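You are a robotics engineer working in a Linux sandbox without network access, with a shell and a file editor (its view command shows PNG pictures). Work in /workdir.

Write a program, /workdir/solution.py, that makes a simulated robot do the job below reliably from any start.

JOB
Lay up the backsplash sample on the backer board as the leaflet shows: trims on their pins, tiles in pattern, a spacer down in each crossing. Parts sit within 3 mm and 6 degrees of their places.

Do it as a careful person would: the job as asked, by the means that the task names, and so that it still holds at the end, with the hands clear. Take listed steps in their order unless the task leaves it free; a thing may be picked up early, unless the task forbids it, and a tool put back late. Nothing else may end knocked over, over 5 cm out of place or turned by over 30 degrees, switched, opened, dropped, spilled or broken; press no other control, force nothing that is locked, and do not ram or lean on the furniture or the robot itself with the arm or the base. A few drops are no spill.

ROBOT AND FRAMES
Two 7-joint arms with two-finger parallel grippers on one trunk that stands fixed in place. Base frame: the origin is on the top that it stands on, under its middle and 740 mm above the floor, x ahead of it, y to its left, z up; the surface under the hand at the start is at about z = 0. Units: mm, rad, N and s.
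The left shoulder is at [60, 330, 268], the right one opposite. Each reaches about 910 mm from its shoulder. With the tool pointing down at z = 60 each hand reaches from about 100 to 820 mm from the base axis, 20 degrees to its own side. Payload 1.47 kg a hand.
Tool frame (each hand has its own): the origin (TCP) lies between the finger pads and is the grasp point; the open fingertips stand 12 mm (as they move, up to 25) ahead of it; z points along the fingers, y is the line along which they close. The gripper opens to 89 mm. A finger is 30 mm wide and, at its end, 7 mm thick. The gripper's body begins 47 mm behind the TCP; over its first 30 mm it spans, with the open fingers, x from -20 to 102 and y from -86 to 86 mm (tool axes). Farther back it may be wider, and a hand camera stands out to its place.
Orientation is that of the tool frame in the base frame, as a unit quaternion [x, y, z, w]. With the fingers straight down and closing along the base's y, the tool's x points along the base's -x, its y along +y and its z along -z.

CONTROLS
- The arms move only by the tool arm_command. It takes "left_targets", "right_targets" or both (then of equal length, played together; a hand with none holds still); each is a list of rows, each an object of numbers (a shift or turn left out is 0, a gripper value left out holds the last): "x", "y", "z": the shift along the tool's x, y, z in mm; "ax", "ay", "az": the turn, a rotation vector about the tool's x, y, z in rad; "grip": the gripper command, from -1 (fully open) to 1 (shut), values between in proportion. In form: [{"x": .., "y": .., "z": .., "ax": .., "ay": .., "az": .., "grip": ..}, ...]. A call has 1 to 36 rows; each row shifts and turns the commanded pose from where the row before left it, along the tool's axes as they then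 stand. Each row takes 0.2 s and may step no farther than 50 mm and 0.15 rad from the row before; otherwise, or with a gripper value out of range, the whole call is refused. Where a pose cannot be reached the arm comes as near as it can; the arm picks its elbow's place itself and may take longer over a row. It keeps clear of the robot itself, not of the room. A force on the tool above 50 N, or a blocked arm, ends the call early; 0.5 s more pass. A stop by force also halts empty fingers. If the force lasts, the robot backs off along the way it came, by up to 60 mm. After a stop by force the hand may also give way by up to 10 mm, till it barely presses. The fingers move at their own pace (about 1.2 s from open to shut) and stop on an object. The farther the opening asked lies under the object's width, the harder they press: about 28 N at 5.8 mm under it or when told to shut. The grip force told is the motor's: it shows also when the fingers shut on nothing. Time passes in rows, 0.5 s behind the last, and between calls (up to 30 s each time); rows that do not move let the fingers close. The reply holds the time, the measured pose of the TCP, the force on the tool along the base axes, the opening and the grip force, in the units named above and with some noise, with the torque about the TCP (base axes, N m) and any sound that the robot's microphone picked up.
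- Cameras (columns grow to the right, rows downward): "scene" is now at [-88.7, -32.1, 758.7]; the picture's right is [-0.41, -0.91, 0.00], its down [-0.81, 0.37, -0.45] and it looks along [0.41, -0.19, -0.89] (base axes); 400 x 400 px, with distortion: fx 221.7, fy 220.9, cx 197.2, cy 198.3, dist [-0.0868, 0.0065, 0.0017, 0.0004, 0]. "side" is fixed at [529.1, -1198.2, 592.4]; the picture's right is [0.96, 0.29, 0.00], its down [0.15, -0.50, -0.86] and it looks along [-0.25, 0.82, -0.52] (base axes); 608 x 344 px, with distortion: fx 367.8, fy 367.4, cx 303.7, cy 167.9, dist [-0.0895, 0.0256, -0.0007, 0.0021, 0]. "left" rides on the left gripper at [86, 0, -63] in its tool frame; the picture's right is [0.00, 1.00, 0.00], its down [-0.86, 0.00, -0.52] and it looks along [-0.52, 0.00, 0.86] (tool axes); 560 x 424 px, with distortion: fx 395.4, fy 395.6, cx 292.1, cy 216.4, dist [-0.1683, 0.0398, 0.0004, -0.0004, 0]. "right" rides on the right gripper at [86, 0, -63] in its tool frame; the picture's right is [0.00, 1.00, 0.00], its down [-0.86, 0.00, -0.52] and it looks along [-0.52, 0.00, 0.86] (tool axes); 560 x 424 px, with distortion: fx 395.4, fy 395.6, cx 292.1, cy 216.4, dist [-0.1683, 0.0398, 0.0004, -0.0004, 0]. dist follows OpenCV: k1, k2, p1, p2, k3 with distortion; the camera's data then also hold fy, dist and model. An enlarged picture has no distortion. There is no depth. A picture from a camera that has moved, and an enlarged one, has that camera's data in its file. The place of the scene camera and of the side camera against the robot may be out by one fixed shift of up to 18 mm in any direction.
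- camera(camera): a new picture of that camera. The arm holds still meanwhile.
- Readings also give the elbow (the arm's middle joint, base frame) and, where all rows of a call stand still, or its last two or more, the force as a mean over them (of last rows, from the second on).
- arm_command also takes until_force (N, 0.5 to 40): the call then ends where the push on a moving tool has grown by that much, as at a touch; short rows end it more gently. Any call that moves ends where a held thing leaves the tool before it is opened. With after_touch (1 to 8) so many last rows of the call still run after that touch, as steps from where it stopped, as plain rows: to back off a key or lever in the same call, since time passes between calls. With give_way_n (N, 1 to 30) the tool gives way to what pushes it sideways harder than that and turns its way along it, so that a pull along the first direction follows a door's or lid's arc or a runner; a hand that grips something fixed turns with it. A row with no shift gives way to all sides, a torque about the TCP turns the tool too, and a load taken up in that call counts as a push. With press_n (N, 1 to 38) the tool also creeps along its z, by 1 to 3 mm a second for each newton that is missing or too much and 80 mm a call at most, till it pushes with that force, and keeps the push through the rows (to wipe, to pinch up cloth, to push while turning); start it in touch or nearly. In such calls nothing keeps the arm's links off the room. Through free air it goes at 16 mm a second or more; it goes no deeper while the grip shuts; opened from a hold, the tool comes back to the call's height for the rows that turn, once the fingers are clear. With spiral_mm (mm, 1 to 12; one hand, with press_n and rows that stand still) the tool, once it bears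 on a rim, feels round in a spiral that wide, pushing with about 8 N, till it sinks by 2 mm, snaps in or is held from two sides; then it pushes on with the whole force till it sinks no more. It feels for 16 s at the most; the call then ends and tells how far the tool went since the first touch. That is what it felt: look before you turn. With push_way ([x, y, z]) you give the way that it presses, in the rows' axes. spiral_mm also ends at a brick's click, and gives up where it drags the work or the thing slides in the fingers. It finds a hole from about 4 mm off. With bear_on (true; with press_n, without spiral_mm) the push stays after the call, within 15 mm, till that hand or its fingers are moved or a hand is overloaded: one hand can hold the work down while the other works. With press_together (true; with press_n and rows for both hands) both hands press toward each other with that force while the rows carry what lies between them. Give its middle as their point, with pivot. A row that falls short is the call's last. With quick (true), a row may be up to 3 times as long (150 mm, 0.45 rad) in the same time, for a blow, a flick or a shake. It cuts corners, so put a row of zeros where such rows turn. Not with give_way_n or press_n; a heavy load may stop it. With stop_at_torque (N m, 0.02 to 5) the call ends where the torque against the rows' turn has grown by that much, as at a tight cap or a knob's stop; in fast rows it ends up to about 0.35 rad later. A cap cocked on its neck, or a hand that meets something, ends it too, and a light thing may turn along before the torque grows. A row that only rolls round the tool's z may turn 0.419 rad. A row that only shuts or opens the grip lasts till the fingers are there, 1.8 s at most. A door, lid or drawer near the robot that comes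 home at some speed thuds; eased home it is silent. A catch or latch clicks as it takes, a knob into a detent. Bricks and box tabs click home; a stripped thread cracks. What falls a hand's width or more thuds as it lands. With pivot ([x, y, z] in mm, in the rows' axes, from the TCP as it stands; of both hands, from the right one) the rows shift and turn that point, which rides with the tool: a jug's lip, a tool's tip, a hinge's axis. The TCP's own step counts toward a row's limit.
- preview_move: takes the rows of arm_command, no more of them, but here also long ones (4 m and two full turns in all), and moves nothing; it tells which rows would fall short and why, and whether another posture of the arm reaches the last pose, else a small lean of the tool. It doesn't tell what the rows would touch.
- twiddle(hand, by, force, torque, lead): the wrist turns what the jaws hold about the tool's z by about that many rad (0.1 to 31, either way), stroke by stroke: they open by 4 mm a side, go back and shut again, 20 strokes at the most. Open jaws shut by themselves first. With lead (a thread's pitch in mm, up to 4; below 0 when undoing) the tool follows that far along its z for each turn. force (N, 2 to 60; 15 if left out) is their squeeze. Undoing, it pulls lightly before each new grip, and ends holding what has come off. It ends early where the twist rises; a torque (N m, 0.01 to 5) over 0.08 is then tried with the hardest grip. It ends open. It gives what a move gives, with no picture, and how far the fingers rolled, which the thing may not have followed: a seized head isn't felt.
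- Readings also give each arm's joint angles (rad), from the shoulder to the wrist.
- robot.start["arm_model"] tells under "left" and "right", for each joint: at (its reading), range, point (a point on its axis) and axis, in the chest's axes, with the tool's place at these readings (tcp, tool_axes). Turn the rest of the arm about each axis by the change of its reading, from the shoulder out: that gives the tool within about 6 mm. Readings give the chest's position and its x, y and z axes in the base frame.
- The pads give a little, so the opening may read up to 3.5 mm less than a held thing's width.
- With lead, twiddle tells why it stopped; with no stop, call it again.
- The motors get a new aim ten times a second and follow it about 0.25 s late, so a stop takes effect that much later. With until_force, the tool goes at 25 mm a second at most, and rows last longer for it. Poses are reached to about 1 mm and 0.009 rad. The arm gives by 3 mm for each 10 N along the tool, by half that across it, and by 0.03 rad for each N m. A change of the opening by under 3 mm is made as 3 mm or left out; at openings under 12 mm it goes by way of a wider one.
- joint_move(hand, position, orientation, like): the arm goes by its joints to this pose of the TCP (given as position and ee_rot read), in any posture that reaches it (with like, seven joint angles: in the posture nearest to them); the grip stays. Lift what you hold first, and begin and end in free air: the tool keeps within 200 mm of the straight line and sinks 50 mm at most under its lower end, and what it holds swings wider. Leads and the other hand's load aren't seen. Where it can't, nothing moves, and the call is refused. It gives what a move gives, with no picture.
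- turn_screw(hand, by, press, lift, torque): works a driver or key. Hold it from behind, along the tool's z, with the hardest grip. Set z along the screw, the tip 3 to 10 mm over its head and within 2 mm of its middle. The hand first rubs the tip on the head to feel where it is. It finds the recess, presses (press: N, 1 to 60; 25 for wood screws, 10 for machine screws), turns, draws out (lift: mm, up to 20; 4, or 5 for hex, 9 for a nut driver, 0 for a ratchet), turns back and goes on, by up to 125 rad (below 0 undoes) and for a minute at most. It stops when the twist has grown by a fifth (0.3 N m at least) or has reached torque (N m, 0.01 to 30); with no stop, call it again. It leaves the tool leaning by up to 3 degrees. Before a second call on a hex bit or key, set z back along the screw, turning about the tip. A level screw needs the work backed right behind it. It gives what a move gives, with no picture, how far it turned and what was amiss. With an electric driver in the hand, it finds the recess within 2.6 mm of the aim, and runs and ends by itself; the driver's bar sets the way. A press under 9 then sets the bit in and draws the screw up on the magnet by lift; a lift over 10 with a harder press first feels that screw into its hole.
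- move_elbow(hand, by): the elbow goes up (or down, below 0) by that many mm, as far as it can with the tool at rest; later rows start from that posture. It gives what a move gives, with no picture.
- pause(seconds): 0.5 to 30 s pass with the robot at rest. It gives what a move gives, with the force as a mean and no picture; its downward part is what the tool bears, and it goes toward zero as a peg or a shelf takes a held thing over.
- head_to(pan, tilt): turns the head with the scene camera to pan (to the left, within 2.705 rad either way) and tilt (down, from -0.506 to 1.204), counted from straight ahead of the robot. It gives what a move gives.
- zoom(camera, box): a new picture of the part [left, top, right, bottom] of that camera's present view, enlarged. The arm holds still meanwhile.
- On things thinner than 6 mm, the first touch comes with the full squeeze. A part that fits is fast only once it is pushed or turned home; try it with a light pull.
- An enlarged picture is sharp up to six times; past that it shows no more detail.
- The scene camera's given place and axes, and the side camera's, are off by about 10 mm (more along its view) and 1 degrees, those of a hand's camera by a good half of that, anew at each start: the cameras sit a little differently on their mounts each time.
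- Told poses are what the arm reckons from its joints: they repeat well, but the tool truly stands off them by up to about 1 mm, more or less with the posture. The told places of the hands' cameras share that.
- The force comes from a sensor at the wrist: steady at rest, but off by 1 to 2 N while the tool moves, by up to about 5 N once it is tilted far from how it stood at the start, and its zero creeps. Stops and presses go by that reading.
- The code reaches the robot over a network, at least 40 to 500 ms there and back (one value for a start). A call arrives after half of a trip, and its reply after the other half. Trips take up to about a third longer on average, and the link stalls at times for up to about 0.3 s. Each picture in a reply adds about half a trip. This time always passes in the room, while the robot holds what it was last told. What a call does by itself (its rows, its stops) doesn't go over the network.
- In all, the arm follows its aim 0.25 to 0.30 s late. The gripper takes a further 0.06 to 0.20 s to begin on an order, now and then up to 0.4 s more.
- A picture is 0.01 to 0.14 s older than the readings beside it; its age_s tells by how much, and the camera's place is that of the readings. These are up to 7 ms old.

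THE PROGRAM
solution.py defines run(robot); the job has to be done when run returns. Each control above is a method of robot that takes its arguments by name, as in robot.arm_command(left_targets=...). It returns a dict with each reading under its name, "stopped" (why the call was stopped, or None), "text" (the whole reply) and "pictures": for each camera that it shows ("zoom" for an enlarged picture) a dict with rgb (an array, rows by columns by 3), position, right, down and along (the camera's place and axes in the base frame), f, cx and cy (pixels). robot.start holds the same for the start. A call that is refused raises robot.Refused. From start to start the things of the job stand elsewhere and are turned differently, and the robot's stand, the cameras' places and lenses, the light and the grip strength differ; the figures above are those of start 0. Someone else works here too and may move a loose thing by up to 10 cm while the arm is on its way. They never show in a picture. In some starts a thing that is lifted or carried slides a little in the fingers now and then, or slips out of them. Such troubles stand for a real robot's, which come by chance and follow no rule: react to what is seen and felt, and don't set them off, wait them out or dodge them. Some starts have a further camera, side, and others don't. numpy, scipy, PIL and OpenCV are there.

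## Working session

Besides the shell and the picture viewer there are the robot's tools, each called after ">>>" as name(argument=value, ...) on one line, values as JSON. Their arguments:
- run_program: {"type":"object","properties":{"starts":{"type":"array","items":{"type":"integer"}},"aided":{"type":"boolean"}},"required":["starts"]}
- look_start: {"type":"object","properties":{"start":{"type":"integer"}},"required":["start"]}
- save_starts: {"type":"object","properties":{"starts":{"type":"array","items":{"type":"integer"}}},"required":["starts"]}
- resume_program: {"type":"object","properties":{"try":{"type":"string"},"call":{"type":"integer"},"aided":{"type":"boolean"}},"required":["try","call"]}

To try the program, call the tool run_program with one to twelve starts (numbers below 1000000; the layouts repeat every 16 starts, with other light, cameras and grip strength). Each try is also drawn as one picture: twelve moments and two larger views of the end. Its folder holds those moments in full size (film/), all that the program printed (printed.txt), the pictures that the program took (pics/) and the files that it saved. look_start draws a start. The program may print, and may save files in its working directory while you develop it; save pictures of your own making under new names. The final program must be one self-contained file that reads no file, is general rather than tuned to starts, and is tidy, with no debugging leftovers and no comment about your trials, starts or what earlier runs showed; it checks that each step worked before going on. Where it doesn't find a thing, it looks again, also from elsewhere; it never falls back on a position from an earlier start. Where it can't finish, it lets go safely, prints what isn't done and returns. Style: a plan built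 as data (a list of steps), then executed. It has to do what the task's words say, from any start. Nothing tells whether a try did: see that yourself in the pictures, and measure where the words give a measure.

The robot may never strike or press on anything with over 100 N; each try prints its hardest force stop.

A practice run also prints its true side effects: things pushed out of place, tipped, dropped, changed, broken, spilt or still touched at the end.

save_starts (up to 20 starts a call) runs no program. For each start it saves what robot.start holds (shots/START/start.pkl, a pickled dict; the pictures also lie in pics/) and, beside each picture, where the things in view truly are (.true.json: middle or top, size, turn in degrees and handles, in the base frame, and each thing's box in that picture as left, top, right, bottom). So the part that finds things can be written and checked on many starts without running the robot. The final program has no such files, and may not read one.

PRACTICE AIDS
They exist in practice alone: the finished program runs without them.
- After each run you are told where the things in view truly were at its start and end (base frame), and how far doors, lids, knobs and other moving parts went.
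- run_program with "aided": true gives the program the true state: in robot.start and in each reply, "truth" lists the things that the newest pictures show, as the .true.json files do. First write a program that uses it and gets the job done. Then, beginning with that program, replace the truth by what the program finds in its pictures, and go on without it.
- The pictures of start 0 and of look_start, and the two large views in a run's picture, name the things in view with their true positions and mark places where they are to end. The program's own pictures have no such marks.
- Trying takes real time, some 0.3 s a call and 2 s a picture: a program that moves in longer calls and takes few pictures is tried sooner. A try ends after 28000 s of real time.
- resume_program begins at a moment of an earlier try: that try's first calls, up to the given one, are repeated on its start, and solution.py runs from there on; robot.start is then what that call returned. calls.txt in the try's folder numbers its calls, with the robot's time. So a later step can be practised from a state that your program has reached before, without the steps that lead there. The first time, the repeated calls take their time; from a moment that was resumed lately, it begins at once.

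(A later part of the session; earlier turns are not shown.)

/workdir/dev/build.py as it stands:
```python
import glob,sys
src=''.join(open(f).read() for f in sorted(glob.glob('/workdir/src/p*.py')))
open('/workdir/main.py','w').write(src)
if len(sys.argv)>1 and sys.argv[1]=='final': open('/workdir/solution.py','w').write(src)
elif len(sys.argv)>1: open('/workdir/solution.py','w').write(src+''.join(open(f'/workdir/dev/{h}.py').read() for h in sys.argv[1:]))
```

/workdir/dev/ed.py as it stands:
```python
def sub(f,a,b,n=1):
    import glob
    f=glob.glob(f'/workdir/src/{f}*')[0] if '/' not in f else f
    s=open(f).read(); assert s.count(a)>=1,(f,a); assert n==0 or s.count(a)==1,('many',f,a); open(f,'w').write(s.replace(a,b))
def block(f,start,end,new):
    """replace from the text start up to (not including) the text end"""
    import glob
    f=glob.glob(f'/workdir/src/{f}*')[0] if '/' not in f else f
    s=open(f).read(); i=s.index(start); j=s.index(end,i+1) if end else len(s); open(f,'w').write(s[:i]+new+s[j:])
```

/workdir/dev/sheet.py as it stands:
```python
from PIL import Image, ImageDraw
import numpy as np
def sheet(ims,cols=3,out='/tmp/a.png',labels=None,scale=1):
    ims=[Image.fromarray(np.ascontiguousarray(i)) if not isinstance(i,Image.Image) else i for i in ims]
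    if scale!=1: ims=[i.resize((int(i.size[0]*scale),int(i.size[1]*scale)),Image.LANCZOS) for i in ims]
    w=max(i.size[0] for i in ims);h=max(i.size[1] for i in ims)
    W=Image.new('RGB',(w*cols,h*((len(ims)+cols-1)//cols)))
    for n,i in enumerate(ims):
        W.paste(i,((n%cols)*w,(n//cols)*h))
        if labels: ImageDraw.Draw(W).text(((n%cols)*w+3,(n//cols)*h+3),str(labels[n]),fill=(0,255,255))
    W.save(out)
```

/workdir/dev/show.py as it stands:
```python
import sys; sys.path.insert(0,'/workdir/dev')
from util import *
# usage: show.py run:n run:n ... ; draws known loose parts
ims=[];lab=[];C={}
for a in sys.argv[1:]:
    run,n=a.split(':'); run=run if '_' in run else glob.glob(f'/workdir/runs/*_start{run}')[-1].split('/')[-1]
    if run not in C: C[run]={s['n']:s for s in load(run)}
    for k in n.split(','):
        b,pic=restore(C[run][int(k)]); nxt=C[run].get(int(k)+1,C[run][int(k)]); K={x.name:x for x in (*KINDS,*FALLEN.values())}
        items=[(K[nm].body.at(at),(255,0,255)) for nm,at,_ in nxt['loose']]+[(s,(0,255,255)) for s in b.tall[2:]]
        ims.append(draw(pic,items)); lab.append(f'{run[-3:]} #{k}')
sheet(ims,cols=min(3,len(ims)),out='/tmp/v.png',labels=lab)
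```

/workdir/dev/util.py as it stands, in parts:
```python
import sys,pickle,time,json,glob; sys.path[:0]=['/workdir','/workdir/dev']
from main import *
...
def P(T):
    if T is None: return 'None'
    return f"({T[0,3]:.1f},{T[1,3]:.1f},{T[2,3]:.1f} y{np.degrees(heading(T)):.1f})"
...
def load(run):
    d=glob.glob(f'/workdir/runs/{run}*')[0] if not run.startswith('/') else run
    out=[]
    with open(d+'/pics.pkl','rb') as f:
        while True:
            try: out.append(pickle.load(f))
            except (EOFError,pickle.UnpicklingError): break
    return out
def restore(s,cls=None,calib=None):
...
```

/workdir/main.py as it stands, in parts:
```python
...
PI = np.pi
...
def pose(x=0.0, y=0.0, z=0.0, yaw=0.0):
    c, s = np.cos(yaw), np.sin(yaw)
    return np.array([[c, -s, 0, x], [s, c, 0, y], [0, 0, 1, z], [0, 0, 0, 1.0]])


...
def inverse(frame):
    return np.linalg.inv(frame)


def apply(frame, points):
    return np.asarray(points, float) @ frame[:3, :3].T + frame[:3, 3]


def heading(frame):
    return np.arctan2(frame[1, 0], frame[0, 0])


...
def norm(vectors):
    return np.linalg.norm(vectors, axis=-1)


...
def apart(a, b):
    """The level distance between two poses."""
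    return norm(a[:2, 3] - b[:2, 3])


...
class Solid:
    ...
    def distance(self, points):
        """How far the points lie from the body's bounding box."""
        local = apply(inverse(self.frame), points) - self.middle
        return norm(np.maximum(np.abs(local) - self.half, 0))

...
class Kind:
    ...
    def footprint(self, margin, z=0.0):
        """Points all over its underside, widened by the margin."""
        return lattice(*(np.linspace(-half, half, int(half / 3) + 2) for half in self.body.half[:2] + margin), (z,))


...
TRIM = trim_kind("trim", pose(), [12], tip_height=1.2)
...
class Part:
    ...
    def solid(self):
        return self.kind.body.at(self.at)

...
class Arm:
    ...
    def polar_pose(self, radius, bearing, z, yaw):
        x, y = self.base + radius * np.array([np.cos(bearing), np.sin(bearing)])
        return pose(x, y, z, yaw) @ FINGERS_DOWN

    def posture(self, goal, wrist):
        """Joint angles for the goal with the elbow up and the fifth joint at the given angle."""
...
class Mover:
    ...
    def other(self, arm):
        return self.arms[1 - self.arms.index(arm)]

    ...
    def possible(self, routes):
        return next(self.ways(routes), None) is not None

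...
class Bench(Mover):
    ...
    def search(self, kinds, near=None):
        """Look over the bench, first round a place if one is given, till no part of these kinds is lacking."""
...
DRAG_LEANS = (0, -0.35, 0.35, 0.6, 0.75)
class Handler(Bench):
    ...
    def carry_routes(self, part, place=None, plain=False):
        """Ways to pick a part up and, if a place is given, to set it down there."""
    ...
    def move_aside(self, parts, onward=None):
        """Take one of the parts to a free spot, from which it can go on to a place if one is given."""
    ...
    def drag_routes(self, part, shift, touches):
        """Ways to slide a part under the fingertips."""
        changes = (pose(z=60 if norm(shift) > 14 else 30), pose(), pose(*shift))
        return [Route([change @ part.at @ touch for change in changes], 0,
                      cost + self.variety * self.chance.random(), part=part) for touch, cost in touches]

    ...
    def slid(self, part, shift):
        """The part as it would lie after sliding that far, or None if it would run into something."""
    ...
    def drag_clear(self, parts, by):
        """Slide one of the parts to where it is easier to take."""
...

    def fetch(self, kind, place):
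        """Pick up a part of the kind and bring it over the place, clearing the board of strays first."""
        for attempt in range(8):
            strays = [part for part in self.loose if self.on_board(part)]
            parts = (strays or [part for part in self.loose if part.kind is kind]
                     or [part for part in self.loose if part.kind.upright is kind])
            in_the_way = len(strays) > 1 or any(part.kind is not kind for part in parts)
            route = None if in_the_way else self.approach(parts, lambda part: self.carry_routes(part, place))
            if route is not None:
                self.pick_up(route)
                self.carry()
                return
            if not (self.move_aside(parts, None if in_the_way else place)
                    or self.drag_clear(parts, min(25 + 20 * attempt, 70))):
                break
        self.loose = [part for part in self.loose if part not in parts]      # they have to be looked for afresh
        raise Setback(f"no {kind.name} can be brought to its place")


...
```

```bash
cd /workdir && export OMP_NUM_THREADS=1; W=200 dev/L 026_start241 208 222 | grep -a "picture\|ODD"; python3 dev/show.py 026_start241:33,34,35
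```

```text
[ 212.4 c139] picture #32 right
[ 212.4 c139] measure ODD #32 fallen trim (340.3,-385.5,0.0 y0.4)
[ 217.3 c142] picture #33 right
[ 219.9 c144] picture #34 right
```

View /tmp/v.png

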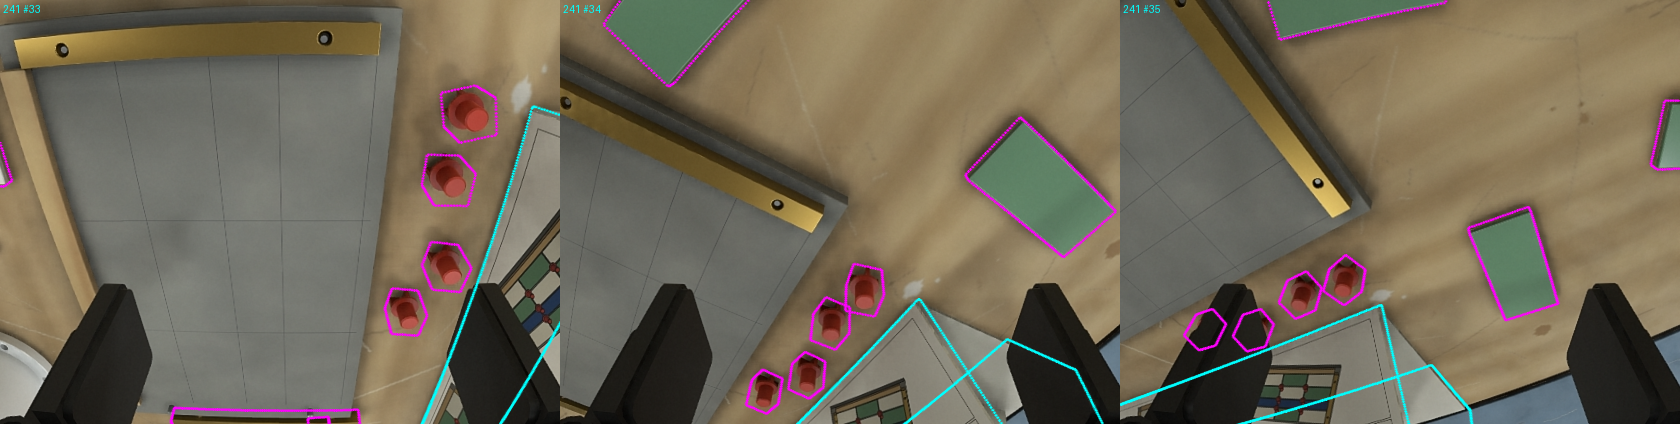

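```bash
cd /workdir && export OMP_NUM_THREADS=1; cat > /tmp/t.py <<'E'
import sys; sys.path.insert(0,'/workdir/dev')
from util import *
C={s['n']:s for s in load('026_start241')}
b,pic=restore(C[34]); part=[p for p in b.loose if p.kind.fallen_from is TRIM][0]
b.is_table[:]=True
for a in b.arms:
    if a is not b.active: a.rest=a.posture(a.polar_pose(400,1.65,400,1.65),0.0)
print(P(b.board),P(inverse(b.board)@part.at), b.possible(b.carry_routes(part)))
for p in b.loose:
    if apart(p.at,part.at)<220: print(p.kind.name,P(inverse(b.board)@p.at))
touches=[t for t in b.touches(part,{0,-83,83},DRAG_LEANS) if b.possible(b.drag_routes(part,(0,0),[t]))]; print(len(touches))
for length in (16,30,45,70):
  for k in range(16):
    s=apply(pose(yaw=heading(part.at)+k*PI/8),(length,0,0))[:2]
    r=b.slid(part,s) and b.slid(part,0.75*s)
    if r: print((s@b.board[:2,:2]).round(),b.possible([replace(route, part=part) for route in b.carry_routes(r, plain=True)]),b.possible([replace(route, part=part) for route in b.carry_routes(r)]))
E
python3 /tmp/t.py
```

```text
(312.4,-190.0,0.0 y-89.8) (195.6,27.1,0.0 y90.1) False
blue liner (288.7,-78.6,0.0 y-160.7)
spacer (300.4,4.5,0.0 y75.2)
spacer (29.5,145.1,0.0 y82.5)
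spacer (214.4,84.6,0.0 y-173.0)
blue liner (303.3,111.7,0.0 y-163.6)
fallen trim (195.6,27.1,0.0 y90.1)
331
[-0. 16.] False False
[  0. -16.] False False
[-0. 30.] False False
[  0. -30.] False False
```

```bash
cd /workdir && export OMP_NUM_THREADS=1; python3 - <<'E'
import sys; sys.path.insert(0,'dev')
from ed import *
sub('p7','''                    or self.drag_clear(parts, min(25 + 20 * attempt, 70))):
''','''                    or self.drag_clear(parts, min(25 + 20 * attempt, 70)) or self.move_aside(self.crowding(parts))):
''')
sub('p7','''    def fetch(self, kind, place):''','''    def crowding(self, parts):
        """The other loose parts that lie close to one of these."""
        return [other for other in self.loose if other not in parts
                and any(part.solid.distance(apply(other.at, other.kind.footprint(0, 5))).min() < 20 for part in parts)]

    def fetch(self, kind, place):''')
E
python3 dev/build.py hook job first;  grep -a -n "INJECT" runs/026_start241/log.txt; for s in 240 242 247 248 249 251; do echo "--- $s"; W=190 dev/L 026_start$s | grep -a "SETBACK\|drag \|move_aside\|drag_clear\|REFOUND" | grep -av "slipped out" | cut -c1-130 | head -64; done
```

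```text
148:[ 120.9 c65] INJECT drop trim (122.3,126.4,72.3 y93.0)
174:[ 142.3 c81] INJECT drop trim (-162.4,7.8,72.0 y90.9)
199:[ 160.9 c97] INJECT drop trim (-153.9,2.7,72.6 y179.6)
259:[ 206.9 c133] INJECT drop trim (185.3,32.1,71.5 y90.1)
--- 240
[ 382.6 c268] drag green tile [-0.89 -0.7 ] (231.2,-274.4,50.5 y179.6 tilt-0.0,-20.1)
[ 390.4 c276] drag green tile [-1.16 -0.77] (231.3,-274.6,50.5 y179.6 tilt-0.0,-20.1)
[ 399.6 c284] drag green tile [-1.68 -0.89] (231.4,-275.1,50.5 y179.5 tilt0.0,-20.1)
[ 407.4 c292] drag green tile [-1.88 -1.05] (231.6,-275.4,50.5 y179.5 tilt-0.0,-20.1)
[ 416.5 c300] drag green tile [-1.96 -0.94] (231.5,-275.4,50.5 y179.5 tilt0.0,-20.1)
--- 242
[ 242.2 c166] drag white tile [-1.42 0.04] (235.0,-316.5,48.6 y89.0)
--- 247
[ 284.1 c189] drag white tile [-1.35 0.69] (213.7,-497.0,48.6 y92.0)
--- 248
[ 194.5 c116] move_aside -> False
[ 205.2 c122] drag trim [ 6.3 14.71] (335.7,-485.5,39.6 y-92.2)
[ 210.6 c127] drag_clear -> True [cpu 3.18]
[ 250.4 c158] SETBACK the right hand did not get where it was sent
[ 275.6 c178] SETBACK the right hand did not get where it was sent
--- 249
[ 139.0 c84] move_aside -> False
[ 147.2 c89] drag trim [29.99 -0.69] (332.6,-134.4,50.3 y-91.4 tilt0.1,-1.8)
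[ 152.7 c94] SETBACK the trim is not where it was
[ 246.2 c165] SETBACK the white tile is not where it was
--- 251
[ 113.6 c62] SETBACK the trim is not where it was
[ 177.0 c109] SETBACK a trim lies otherwise than it seemed
[ 177.0 c109] move_aside -> False
[ 184.5 c114] drag trim [ 27.04 -12.99] (339.0,-150.3,52.6 y149.6 tilt9.2,5.4)
[ 190.2 c119] drag_clear -> True [cpu 4.59]
[ 299.3 c191] move_aside -> True [cpu 1.83]
[ 322.1 c209] move_aside -> False
[ 333.9 c216] drag trim [ 10.71 -28.02] (314.2,-501.3,39.6 y30.5)
[ 339.6 c221] drag_clear -> True [cpu 3.52]
```

>>> resume_program(try="026_start241", call=139)

```text
start 241: the program ran to its end; ended at 614 s after 244 calls; force stops 0; side effects: none; picture: runs/027_start241/film.png
truly, at the start (base frame, mm): backer board middle [312.0, -190.0, 11.0], turned -90.0 degrees; edge trim middle [309.0, -580.0, 6.0], turned -84.0 degrees; edge trim middle [320.0, -622.0, 6.0], turned -90.0 degrees; wall tile middle [70.0, -163.0, 5.0], turned -163.0 degrees; wall tile middle [506.0, 255.0, 5.0], turned 63.0 degrees; wall tile middle [165.0, 197.0, 5.0], turned 170.0 degrees; wall tile middle [539.0, 67.0, 5.0], turned 173.0 degrees; wall tile middle [179.0, 289.0, 5.0], turned -168.0 degrees; wall tile middle [327.0, 265.0, 5.0], turned -60.0 degrees; liner tile middle [424.0, -492.0, 5.0], turned 106.0 degrees; liner tile middle [358.0, -672.0, 5.0], turned -10.0 degrees; liner tile middle [235.0, -478.0, 5.0], turned 109.0 degrees; wall tile middle [152.0, 95.0, 5.0], turned 171.0 degrees; wall tile middle [290.0, 68.0, 5.0], turned -109.0 degrees; wall tile middle [144.0, -56.0, 5.0], turned -92.0 degrees; cross spacer middle [472.0, -61.0, 14.0], turned -164.0 degrees
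truly, at the end (base frame, mm): backer board middle [312.0, -190.0, 11.0], turned -90.0 degrees; edge trim middle [315.0, -21.0, 19.0], turned -90.0 degrees; edge trim middle [315.0, -360.0, 19.0], turned 90.0 degrees; wall tile middle [70.0, -163.0, 5.0], turned -163.0 degrees; wall tile middle [506.0, 255.0, 5.0], turned 63.0 degrees; wall tile middle [165.0, 197.0, 5.0], turned 170.0 degrees; wall tile middle [539.0, 67.0, 5.0], turned 173.0 degrees; wall tile middle [179.0, 289.0, 5.0], turned -168.0 degrees; wall tile middle [327.0, 265.0, 5.0], turned -60.0 degrees; liner tile middle [424.0, -492.0, 5.0], turned 106.0 degrees; liner tile middle [358.0, -672.0, 5.0], turned -10.0 degrees; liner tile middle [186.0, -497.0, 5.0], turned 112.0 degrees; wall tile middle [152.0, 95.0, 5.0], turned 171.0 degrees; wall tile middle [290.0, 68.0, 5.0], turned -109.0 degrees; wall tile middle [144.0, -56.0, 5.0], turned -92.0 degrees; cross spacer middle [472.0, -61.0, 14.0], turned -164.0 degrees
The sample is laid up.
613.8 64 cpu 63 setbacks 7
```

```bash
cd /workdir && W=190 dev/L 027_start241 | grep -a "=====\|SETBACK\|INJECT\|pick_up\|drag \|move_aside\|drag_clear\|REFOUND\|wanted" | cut -c1-130 | head -64; echo; V=1 W=330 dev/L 026_start248 245 251 | cut -c1-330;  echo; W=200 dev/L 026_start240 370 425 | grep -a "gauge\|drag\|feel"
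```

```text
[ 315.8 c54] SETBACK the fallen trim is not where it was
[ 338.7 c65] lay ===== left trim: (-169.6,4.8,12.0 y90.2) misfit 1.85
[ 338.7 c65] move_aside -> False
[ 338.7 c65] drag_clear -> False [cpu 2.65]
[ 350.4 c70] note wanted (396.8,-403.9,0.0 y11.7) #22 green:4 white:4 blue :3 trim:0 space:6
[ 353.6 c74] note wanted (396.8,-404.1,0.0 y5.7) #23 green:4 white:4 blue :3 trim:0 space:6 [cpu 1.14]
[ 360.4 c77] pick_up spacer (396.8,-404.1,0.0 y5.7) hold (0.0,-5.6,39.0 y90.0 tilt-0.0,-12.6) w 14.1 [cpu 1.16]
[ 369.4 c82] move_aside -> True [cpu 2.37]
[ 369.4 c82] move_aside -> False
[ 377.3 c87] note wanted (318.2,-385.4,0.0 y0.4) #24 green:4 white:4 blue :3 trim:0 space:6
[ 379.3 c89] drag fallen trim [ 17.28 -41.55] (318.2,-385.4,43.6 y0.4)
[ 385.8 c94] note wanted (246.6,-402.3,0.0 y0.1) #25 green:4 white:4 blue :3 trim:0 space:6
[ 385.8 c94] drag_clear -> True [cpu 4.36]
[ 388.4 c97] note wanted (301.1,-402.6,0.0 y0.2) #26 green:4 white:4 blue :3 trim:0 space:6 [cpu 1.47]
[ 394.4 c100] note wanted (299.1,-402.7,0.0 y0.4) #27 green:4 white:4 blue :3 trim:0 space:6
[ 397.4 c104] note wanted (320.4,-402.9,0.0 y0.4) #28 green:4 white:4 blue :3 trim:0 space:6 [cpu 1.39]
[ 397.4 c104] SETBACK the fallen trim has moved
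[ 417.0 c114] note wanted (299.2,-402.7,0.0 y0.5) #31 green:4 white:4 blue :3 trim:0 space:6
[ 419.6 c118] note wanted (314.1,-402.8,0.0 y0.4) #32 green:4 white:4 blue :3 trim:0 space:6 [cpu 1.43]
[ 419.6 c118] SETBACK the fallen trim has moved
[ 439.9 c128] note wanted (299.5,-402.4,0.0 y0.4) #35 green:4 white:4 blue :3 trim:0 space:6
[ 442.6 c132] note wanted (319.1,-402.8,0.0 y0.4) #36 green:4 white:4 blue :3 trim:0 space:6
[ 442.6 c132] SETBACK the fallen trim has moved
[ 461.6 c142] note wanted (299.4,-402.7,0.0 y0.5) #39 green:4 white:4 blue :3 trim:0 space:6
[ 464.5 c146] note wanted (319.4,-402.8,0.0 y0.4) #40 green:4 white:4 blue :3 trim:0 space:6 [cpu 1.48]
[ 464.5 c146] SETBACK the fallen trim has moved
[ 484.2 c156] note wanted (299.1,-402.9,0.0 y0.5) #43 green:4 white:4 blue :3 trim:0 space:6
[ 487.0 c160] note wanted (317.8,-402.8,0.0 y0.4) #44 green:4 white:4 blue :3 trim:0 space:6 [cpu 1.61]
[ 487.0 c160] SETBACK the fallen trim has moved
[ 507.6 c170] note wanted (299.1,-402.6,0.0 y0.4) #47 green:4 white:4 blue :3 trim:0 space:6
[ 510.5 c174] note wanted (298.1,-402.9,0.0 y0.4) #48 green:4 white:4 blue :3 trim:0 space:6 [cpu 1.45]
[ 516.9 c177] pick_up fallen trim (298.1,-402.9,0.0 y0.4) hold (-5.0,0.0,33.7 y180.0) w 11.8 [cpu 1.47]
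[ 531.8 c183] move_aside -> True [cpu 2.48]
[ 533.6 c186] note wanted (315.0,-251.2,12.0 y-89.6) #49 green:4 white:4 blue :3 trim:1 space:6
[ 536.0 c190] note wanted (315.1,-251.3,12.0 y-89.6) #50 green:4 white:4 blue :3 trim:1 space:6
[ 540.7 c192] pick_up trim (315.1,-251.3,12.0 y-89.6) hold (-5.0,0.0,27.2 y180.0) w 15.9
[ 543.4 c193] SETBACK the right hand did not get where it was sent
[ 551.4 c200] move_aside -> False
[ 559.8 c204] note wanted (327.6,-308.6,11.9 y46.2 tilt1.0,-0.1) #54 green:4 white:4 blue :4 trim:1 space:6
[ 562.5 c206] drag trim [-30. -0.4] (324.9,-306.4,51.2 y1.6 tilt-5.9,-6.6)
[ 567.9 c211] note wanted (329.4,-287.1,12.0 y46.3) #55 green:4 white:4 blue :4 trim:1 space:6
[ 567.9 c211] drag_clear -> True [cpu 3.07]
[ 570.0 c214] note wanted (329.3,-286.8,12.0 y46.1) #56 green:4 white:4 blue :4 trim:1 space:6
[ 574.5 c217] note wanted (329.9,-286.9,12.0 y46.2) #57 green:4 white:4 blue :4 trim:1 space:6
[ 579.3 c220] note wanted (329.4,-287.0,12.0 y46.2) #58 green:4 white:4 blue :4 trim:1 space:6
[ 581.6 c224] note wanted (329.3,-287.2,12.0 y46.1) #59 green:4 white:4 blue :4 trim:1 space:6
[ 586.5 c226] pick_up trim (329.3,-287.2,12.0 y46.1) hold (35.0,0.0,27.2 y0.0) w 15.9
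[ 595.3 c234] lay ===== right trim: (169.7,3.7,12.0 y90.0) misfit 0.76 [cpu 3.82]

[ 247.2 c156] . arm_c r 10 (216.7,-550.3,24.4 y87.1) w 61.9 F [-0.1, 0.1, -0.1] {'until_force': 5} 
[ 247.2 c156] feel_down by 28.0 short 0.3
[ 249.0 c157] . arm_c r 1 (216.7,-550.3,24.4 y87.1) w 50.0 F [-0.3, 0.5, 1.4] 
[ 249.0 c157] pick_up white tile (217.5,-550.9,0.0 y87.1) hold (0.0,0.0,24.4 y-0.0) w 50.0
[ 250.4 c158] . arm_c r 26 (223.1,-543.6,69.3 y72.2) w 42.7 F [0.2, -0.5, 0.0] STOP stopped in row 5 (right hand): the held thing left the tool; the commanded pose is now the measured one 
[ 250.4 c158] SETBACK the right hand did not get where it was sent

[ 373.0 c259] feel_down by 20.0 short 0.1
[ 375.2 c261] gauge #60 green tile (0.5,-64.9,12.0 y-0.0) 59/66 pin17
[ 376.8 c263] gauge #61 green tile (0.7,-69.5,12.0 y0.1) 64/64 pin17
[ 380.9 c266] gauge #62 green tile (0.9,-69.2,12.0 y0.4) 57/60 pin25
[ 382.6 c268] drag green tile [-0.89 -0.7 ] (231.2,-274.4,50.5 y179.6 tilt-0.0,-20.1)
[ 385.4 c270] feel_down by 12.0 short 7.3
[ 388.6 c274] gauge #63 green tile (1.2,-69.1,12.0 y0.4) 57/59 pin24
[ 390.4 c276] drag green tile [-1.16 -0.77] (231.3,-274.6,50.5 y179.6 tilt-0.0,-20.1)
[ 392.9 c278] feel_down by 12.0 short 7.3
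[ 397.7 c282] gauge #64 green tile (1.7,-69.0,12.0 y0.3) 58/59 pin24
[ 399.6 c284] drag green tile [-1.68 -0.89] (231.4,-275.1,50.5 y179.5 tilt0.0,-20.1)
[ 402.2 c286] feel_down by 12.0 short 7.3
[ 405.7 c290] gauge #65 green tile (1.9,-68.9,12.0 y0.3) 58/59 pin24
[ 407.4 c292] drag green tile [-1.88 -1.05] (231.6,-275.4,50.5 y179.5 tilt-0.0,-20.1)
[ 410.0 c294] feel_down by 12.0 short 7.5
[ 414.8 c298] gauge #66 green tile (2.0,-69.0,12.0 y0.3) 58/58 pin23
[ 416.5 c300] drag green tile [-1.96 -0.94] (231.5,-275.4,50.5 y179.5 tilt0.0,-20.1)
[ 419.2 c302] feel_down by 12.0 short 7.3
[ 423.2 c306] gauge #67 green tile (2.0,-69.0,12.0 y0.3) 56/58 pin23
```

```bash
cd /workdir && export OMP_NUM_THREADS=1; V=1 W=150 dev/L 026_start240 380 398 | grep -a " \. \|drag"; python3 dev/show.py 027_start241:25,27,28,32,48,54; python3 - <<'E'
import glob,re,numpy as np
# effect of small drags in all runs: commanded vs achieved
for d in sorted(glob.glob('/workdir/runs/0[12]*')):
    try: L=[l for l in open(d+'/log.txt',errors='ignore') if '] gauge' in l or '] drag ' in l]
    except: continue
    for a,b,c in zip(L,L[1:],L[2:]):
        if '] drag ' in b and '] gauge' in a and '] gauge' in c:
            g=lambda l:np.array(re.search(r'\(([-\d.]+),([-\d.]+),.*? y([-\d.]+)',l).groups(),float)
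            s=np.array(re.search(r'\[([-\d. e+]+)\] \(',b)[1].split(),float); t=re.search(r'tilt.*?,(.*?)\)',b)
            if np.linalg.norm(s)<8: print(d[-12:].replace('_start',':'),s.round(1),(g(c)-g(a)).round(1),t and t[1],end=' | ')
E
```

```text
[ 380.9 c265] . joint l 0 (277.5,-221.5,78.4 y179.1) w 14.3 F [0.2, -0.6, -0.3] dq 0.01 
[ 382.6 c267] . arm_c l 3 (231.2,-274.7,81.1 y179.4 tilt-0.0,-19.8) w 0.0 F [0.2, -0.7, 0.1] 
[ 382.6 c268] drag green tile [-0.89 -0.7 ] (231.2,-274.4,50.5 y179.6 tilt-0.0,-20.1)
[ 383.9 c269] . arm_c l 1 (231.1,-274.3,53.6 y179.4 tilt-0.1,-20.0) w 0.0 F [-0.1, -0.3, -0.2] 
[ 385.4 c270] . arm_c l 5 (231.2,-274.7,49.8 y179.4 tilt-0.0,-20.0) w 0.0 F [0.1, -0.4, 0.2] {'until_force': 3} STOP stopped in row 4 (left hand): the
[ 386.3 c271] . arm_c l 1 (230.8,-273.6,50.0 y179.4 tilt0.1,-20.0) w 0.0 F [0.4, -1.6, 1.7] {'press_n': 4} 
[ 387.3 c272] . arm_c l 1 (230.2,-273.8,79.2 y179.4 tilt-0.0,-20.0) w 0.0 F [0.0, -0.5, 0.1] 
[ 388.6 c273] . arm_c l 3 (276.9,-221.7,78.1 y179.5) w 0.0 F [0.2, -0.7, -0.4] 
[ 390.4 c275] . arm_c l 3 (231.6,-274.4,80.1 y179.4 tilt-0.1,-19.8) w 0.0 F [0.4, -0.7, 0.0] 
[ 390.4 c276] drag green tile [-1.16 -0.77] (231.3,-274.6,50.5 y179.6 tilt-0.0,-20.1)
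[ 391.5 c277] . arm_c l 1 (231.3,-274.2,54.5 y179.4 tilt-0.1,-19.8) w 0.0 F [-0.1, -0.5, -0.2] 
[ 392.9 c278] . arm_c l 5 (231.8,-275.3,49.8 y179.4 tilt-0.1,-19.8) w 0.0 F [-0.2, -0.2, 0.3] {'until_force': 3} STOP stopped in row 4 (left hand): th
[ 393.9 c279] . arm_c l 1 (231.6,-274.1,50.1 y179.4 tilt-0.0,-19.8) w 0.0 F [0.1, -0.7, 2.8] {'press_n': 4} 
[ 395.6 c280] . arm_c l 1 (231.0,-273.5,77.9 y179.5 tilt0.1,-20.0) w 0.0 F [-0.1, -0.5, -0.1] 
[ 397.7 c281] . arm_c l 3 (276.8,-221.7,78.5 y179.4) w 0.0 F [0.0, -0.1, -0.4] Traceback (most recent call last):
  File "<stdin>", line 9, in <module>
TypeError: 'NoneType' object is not subscriptable
```

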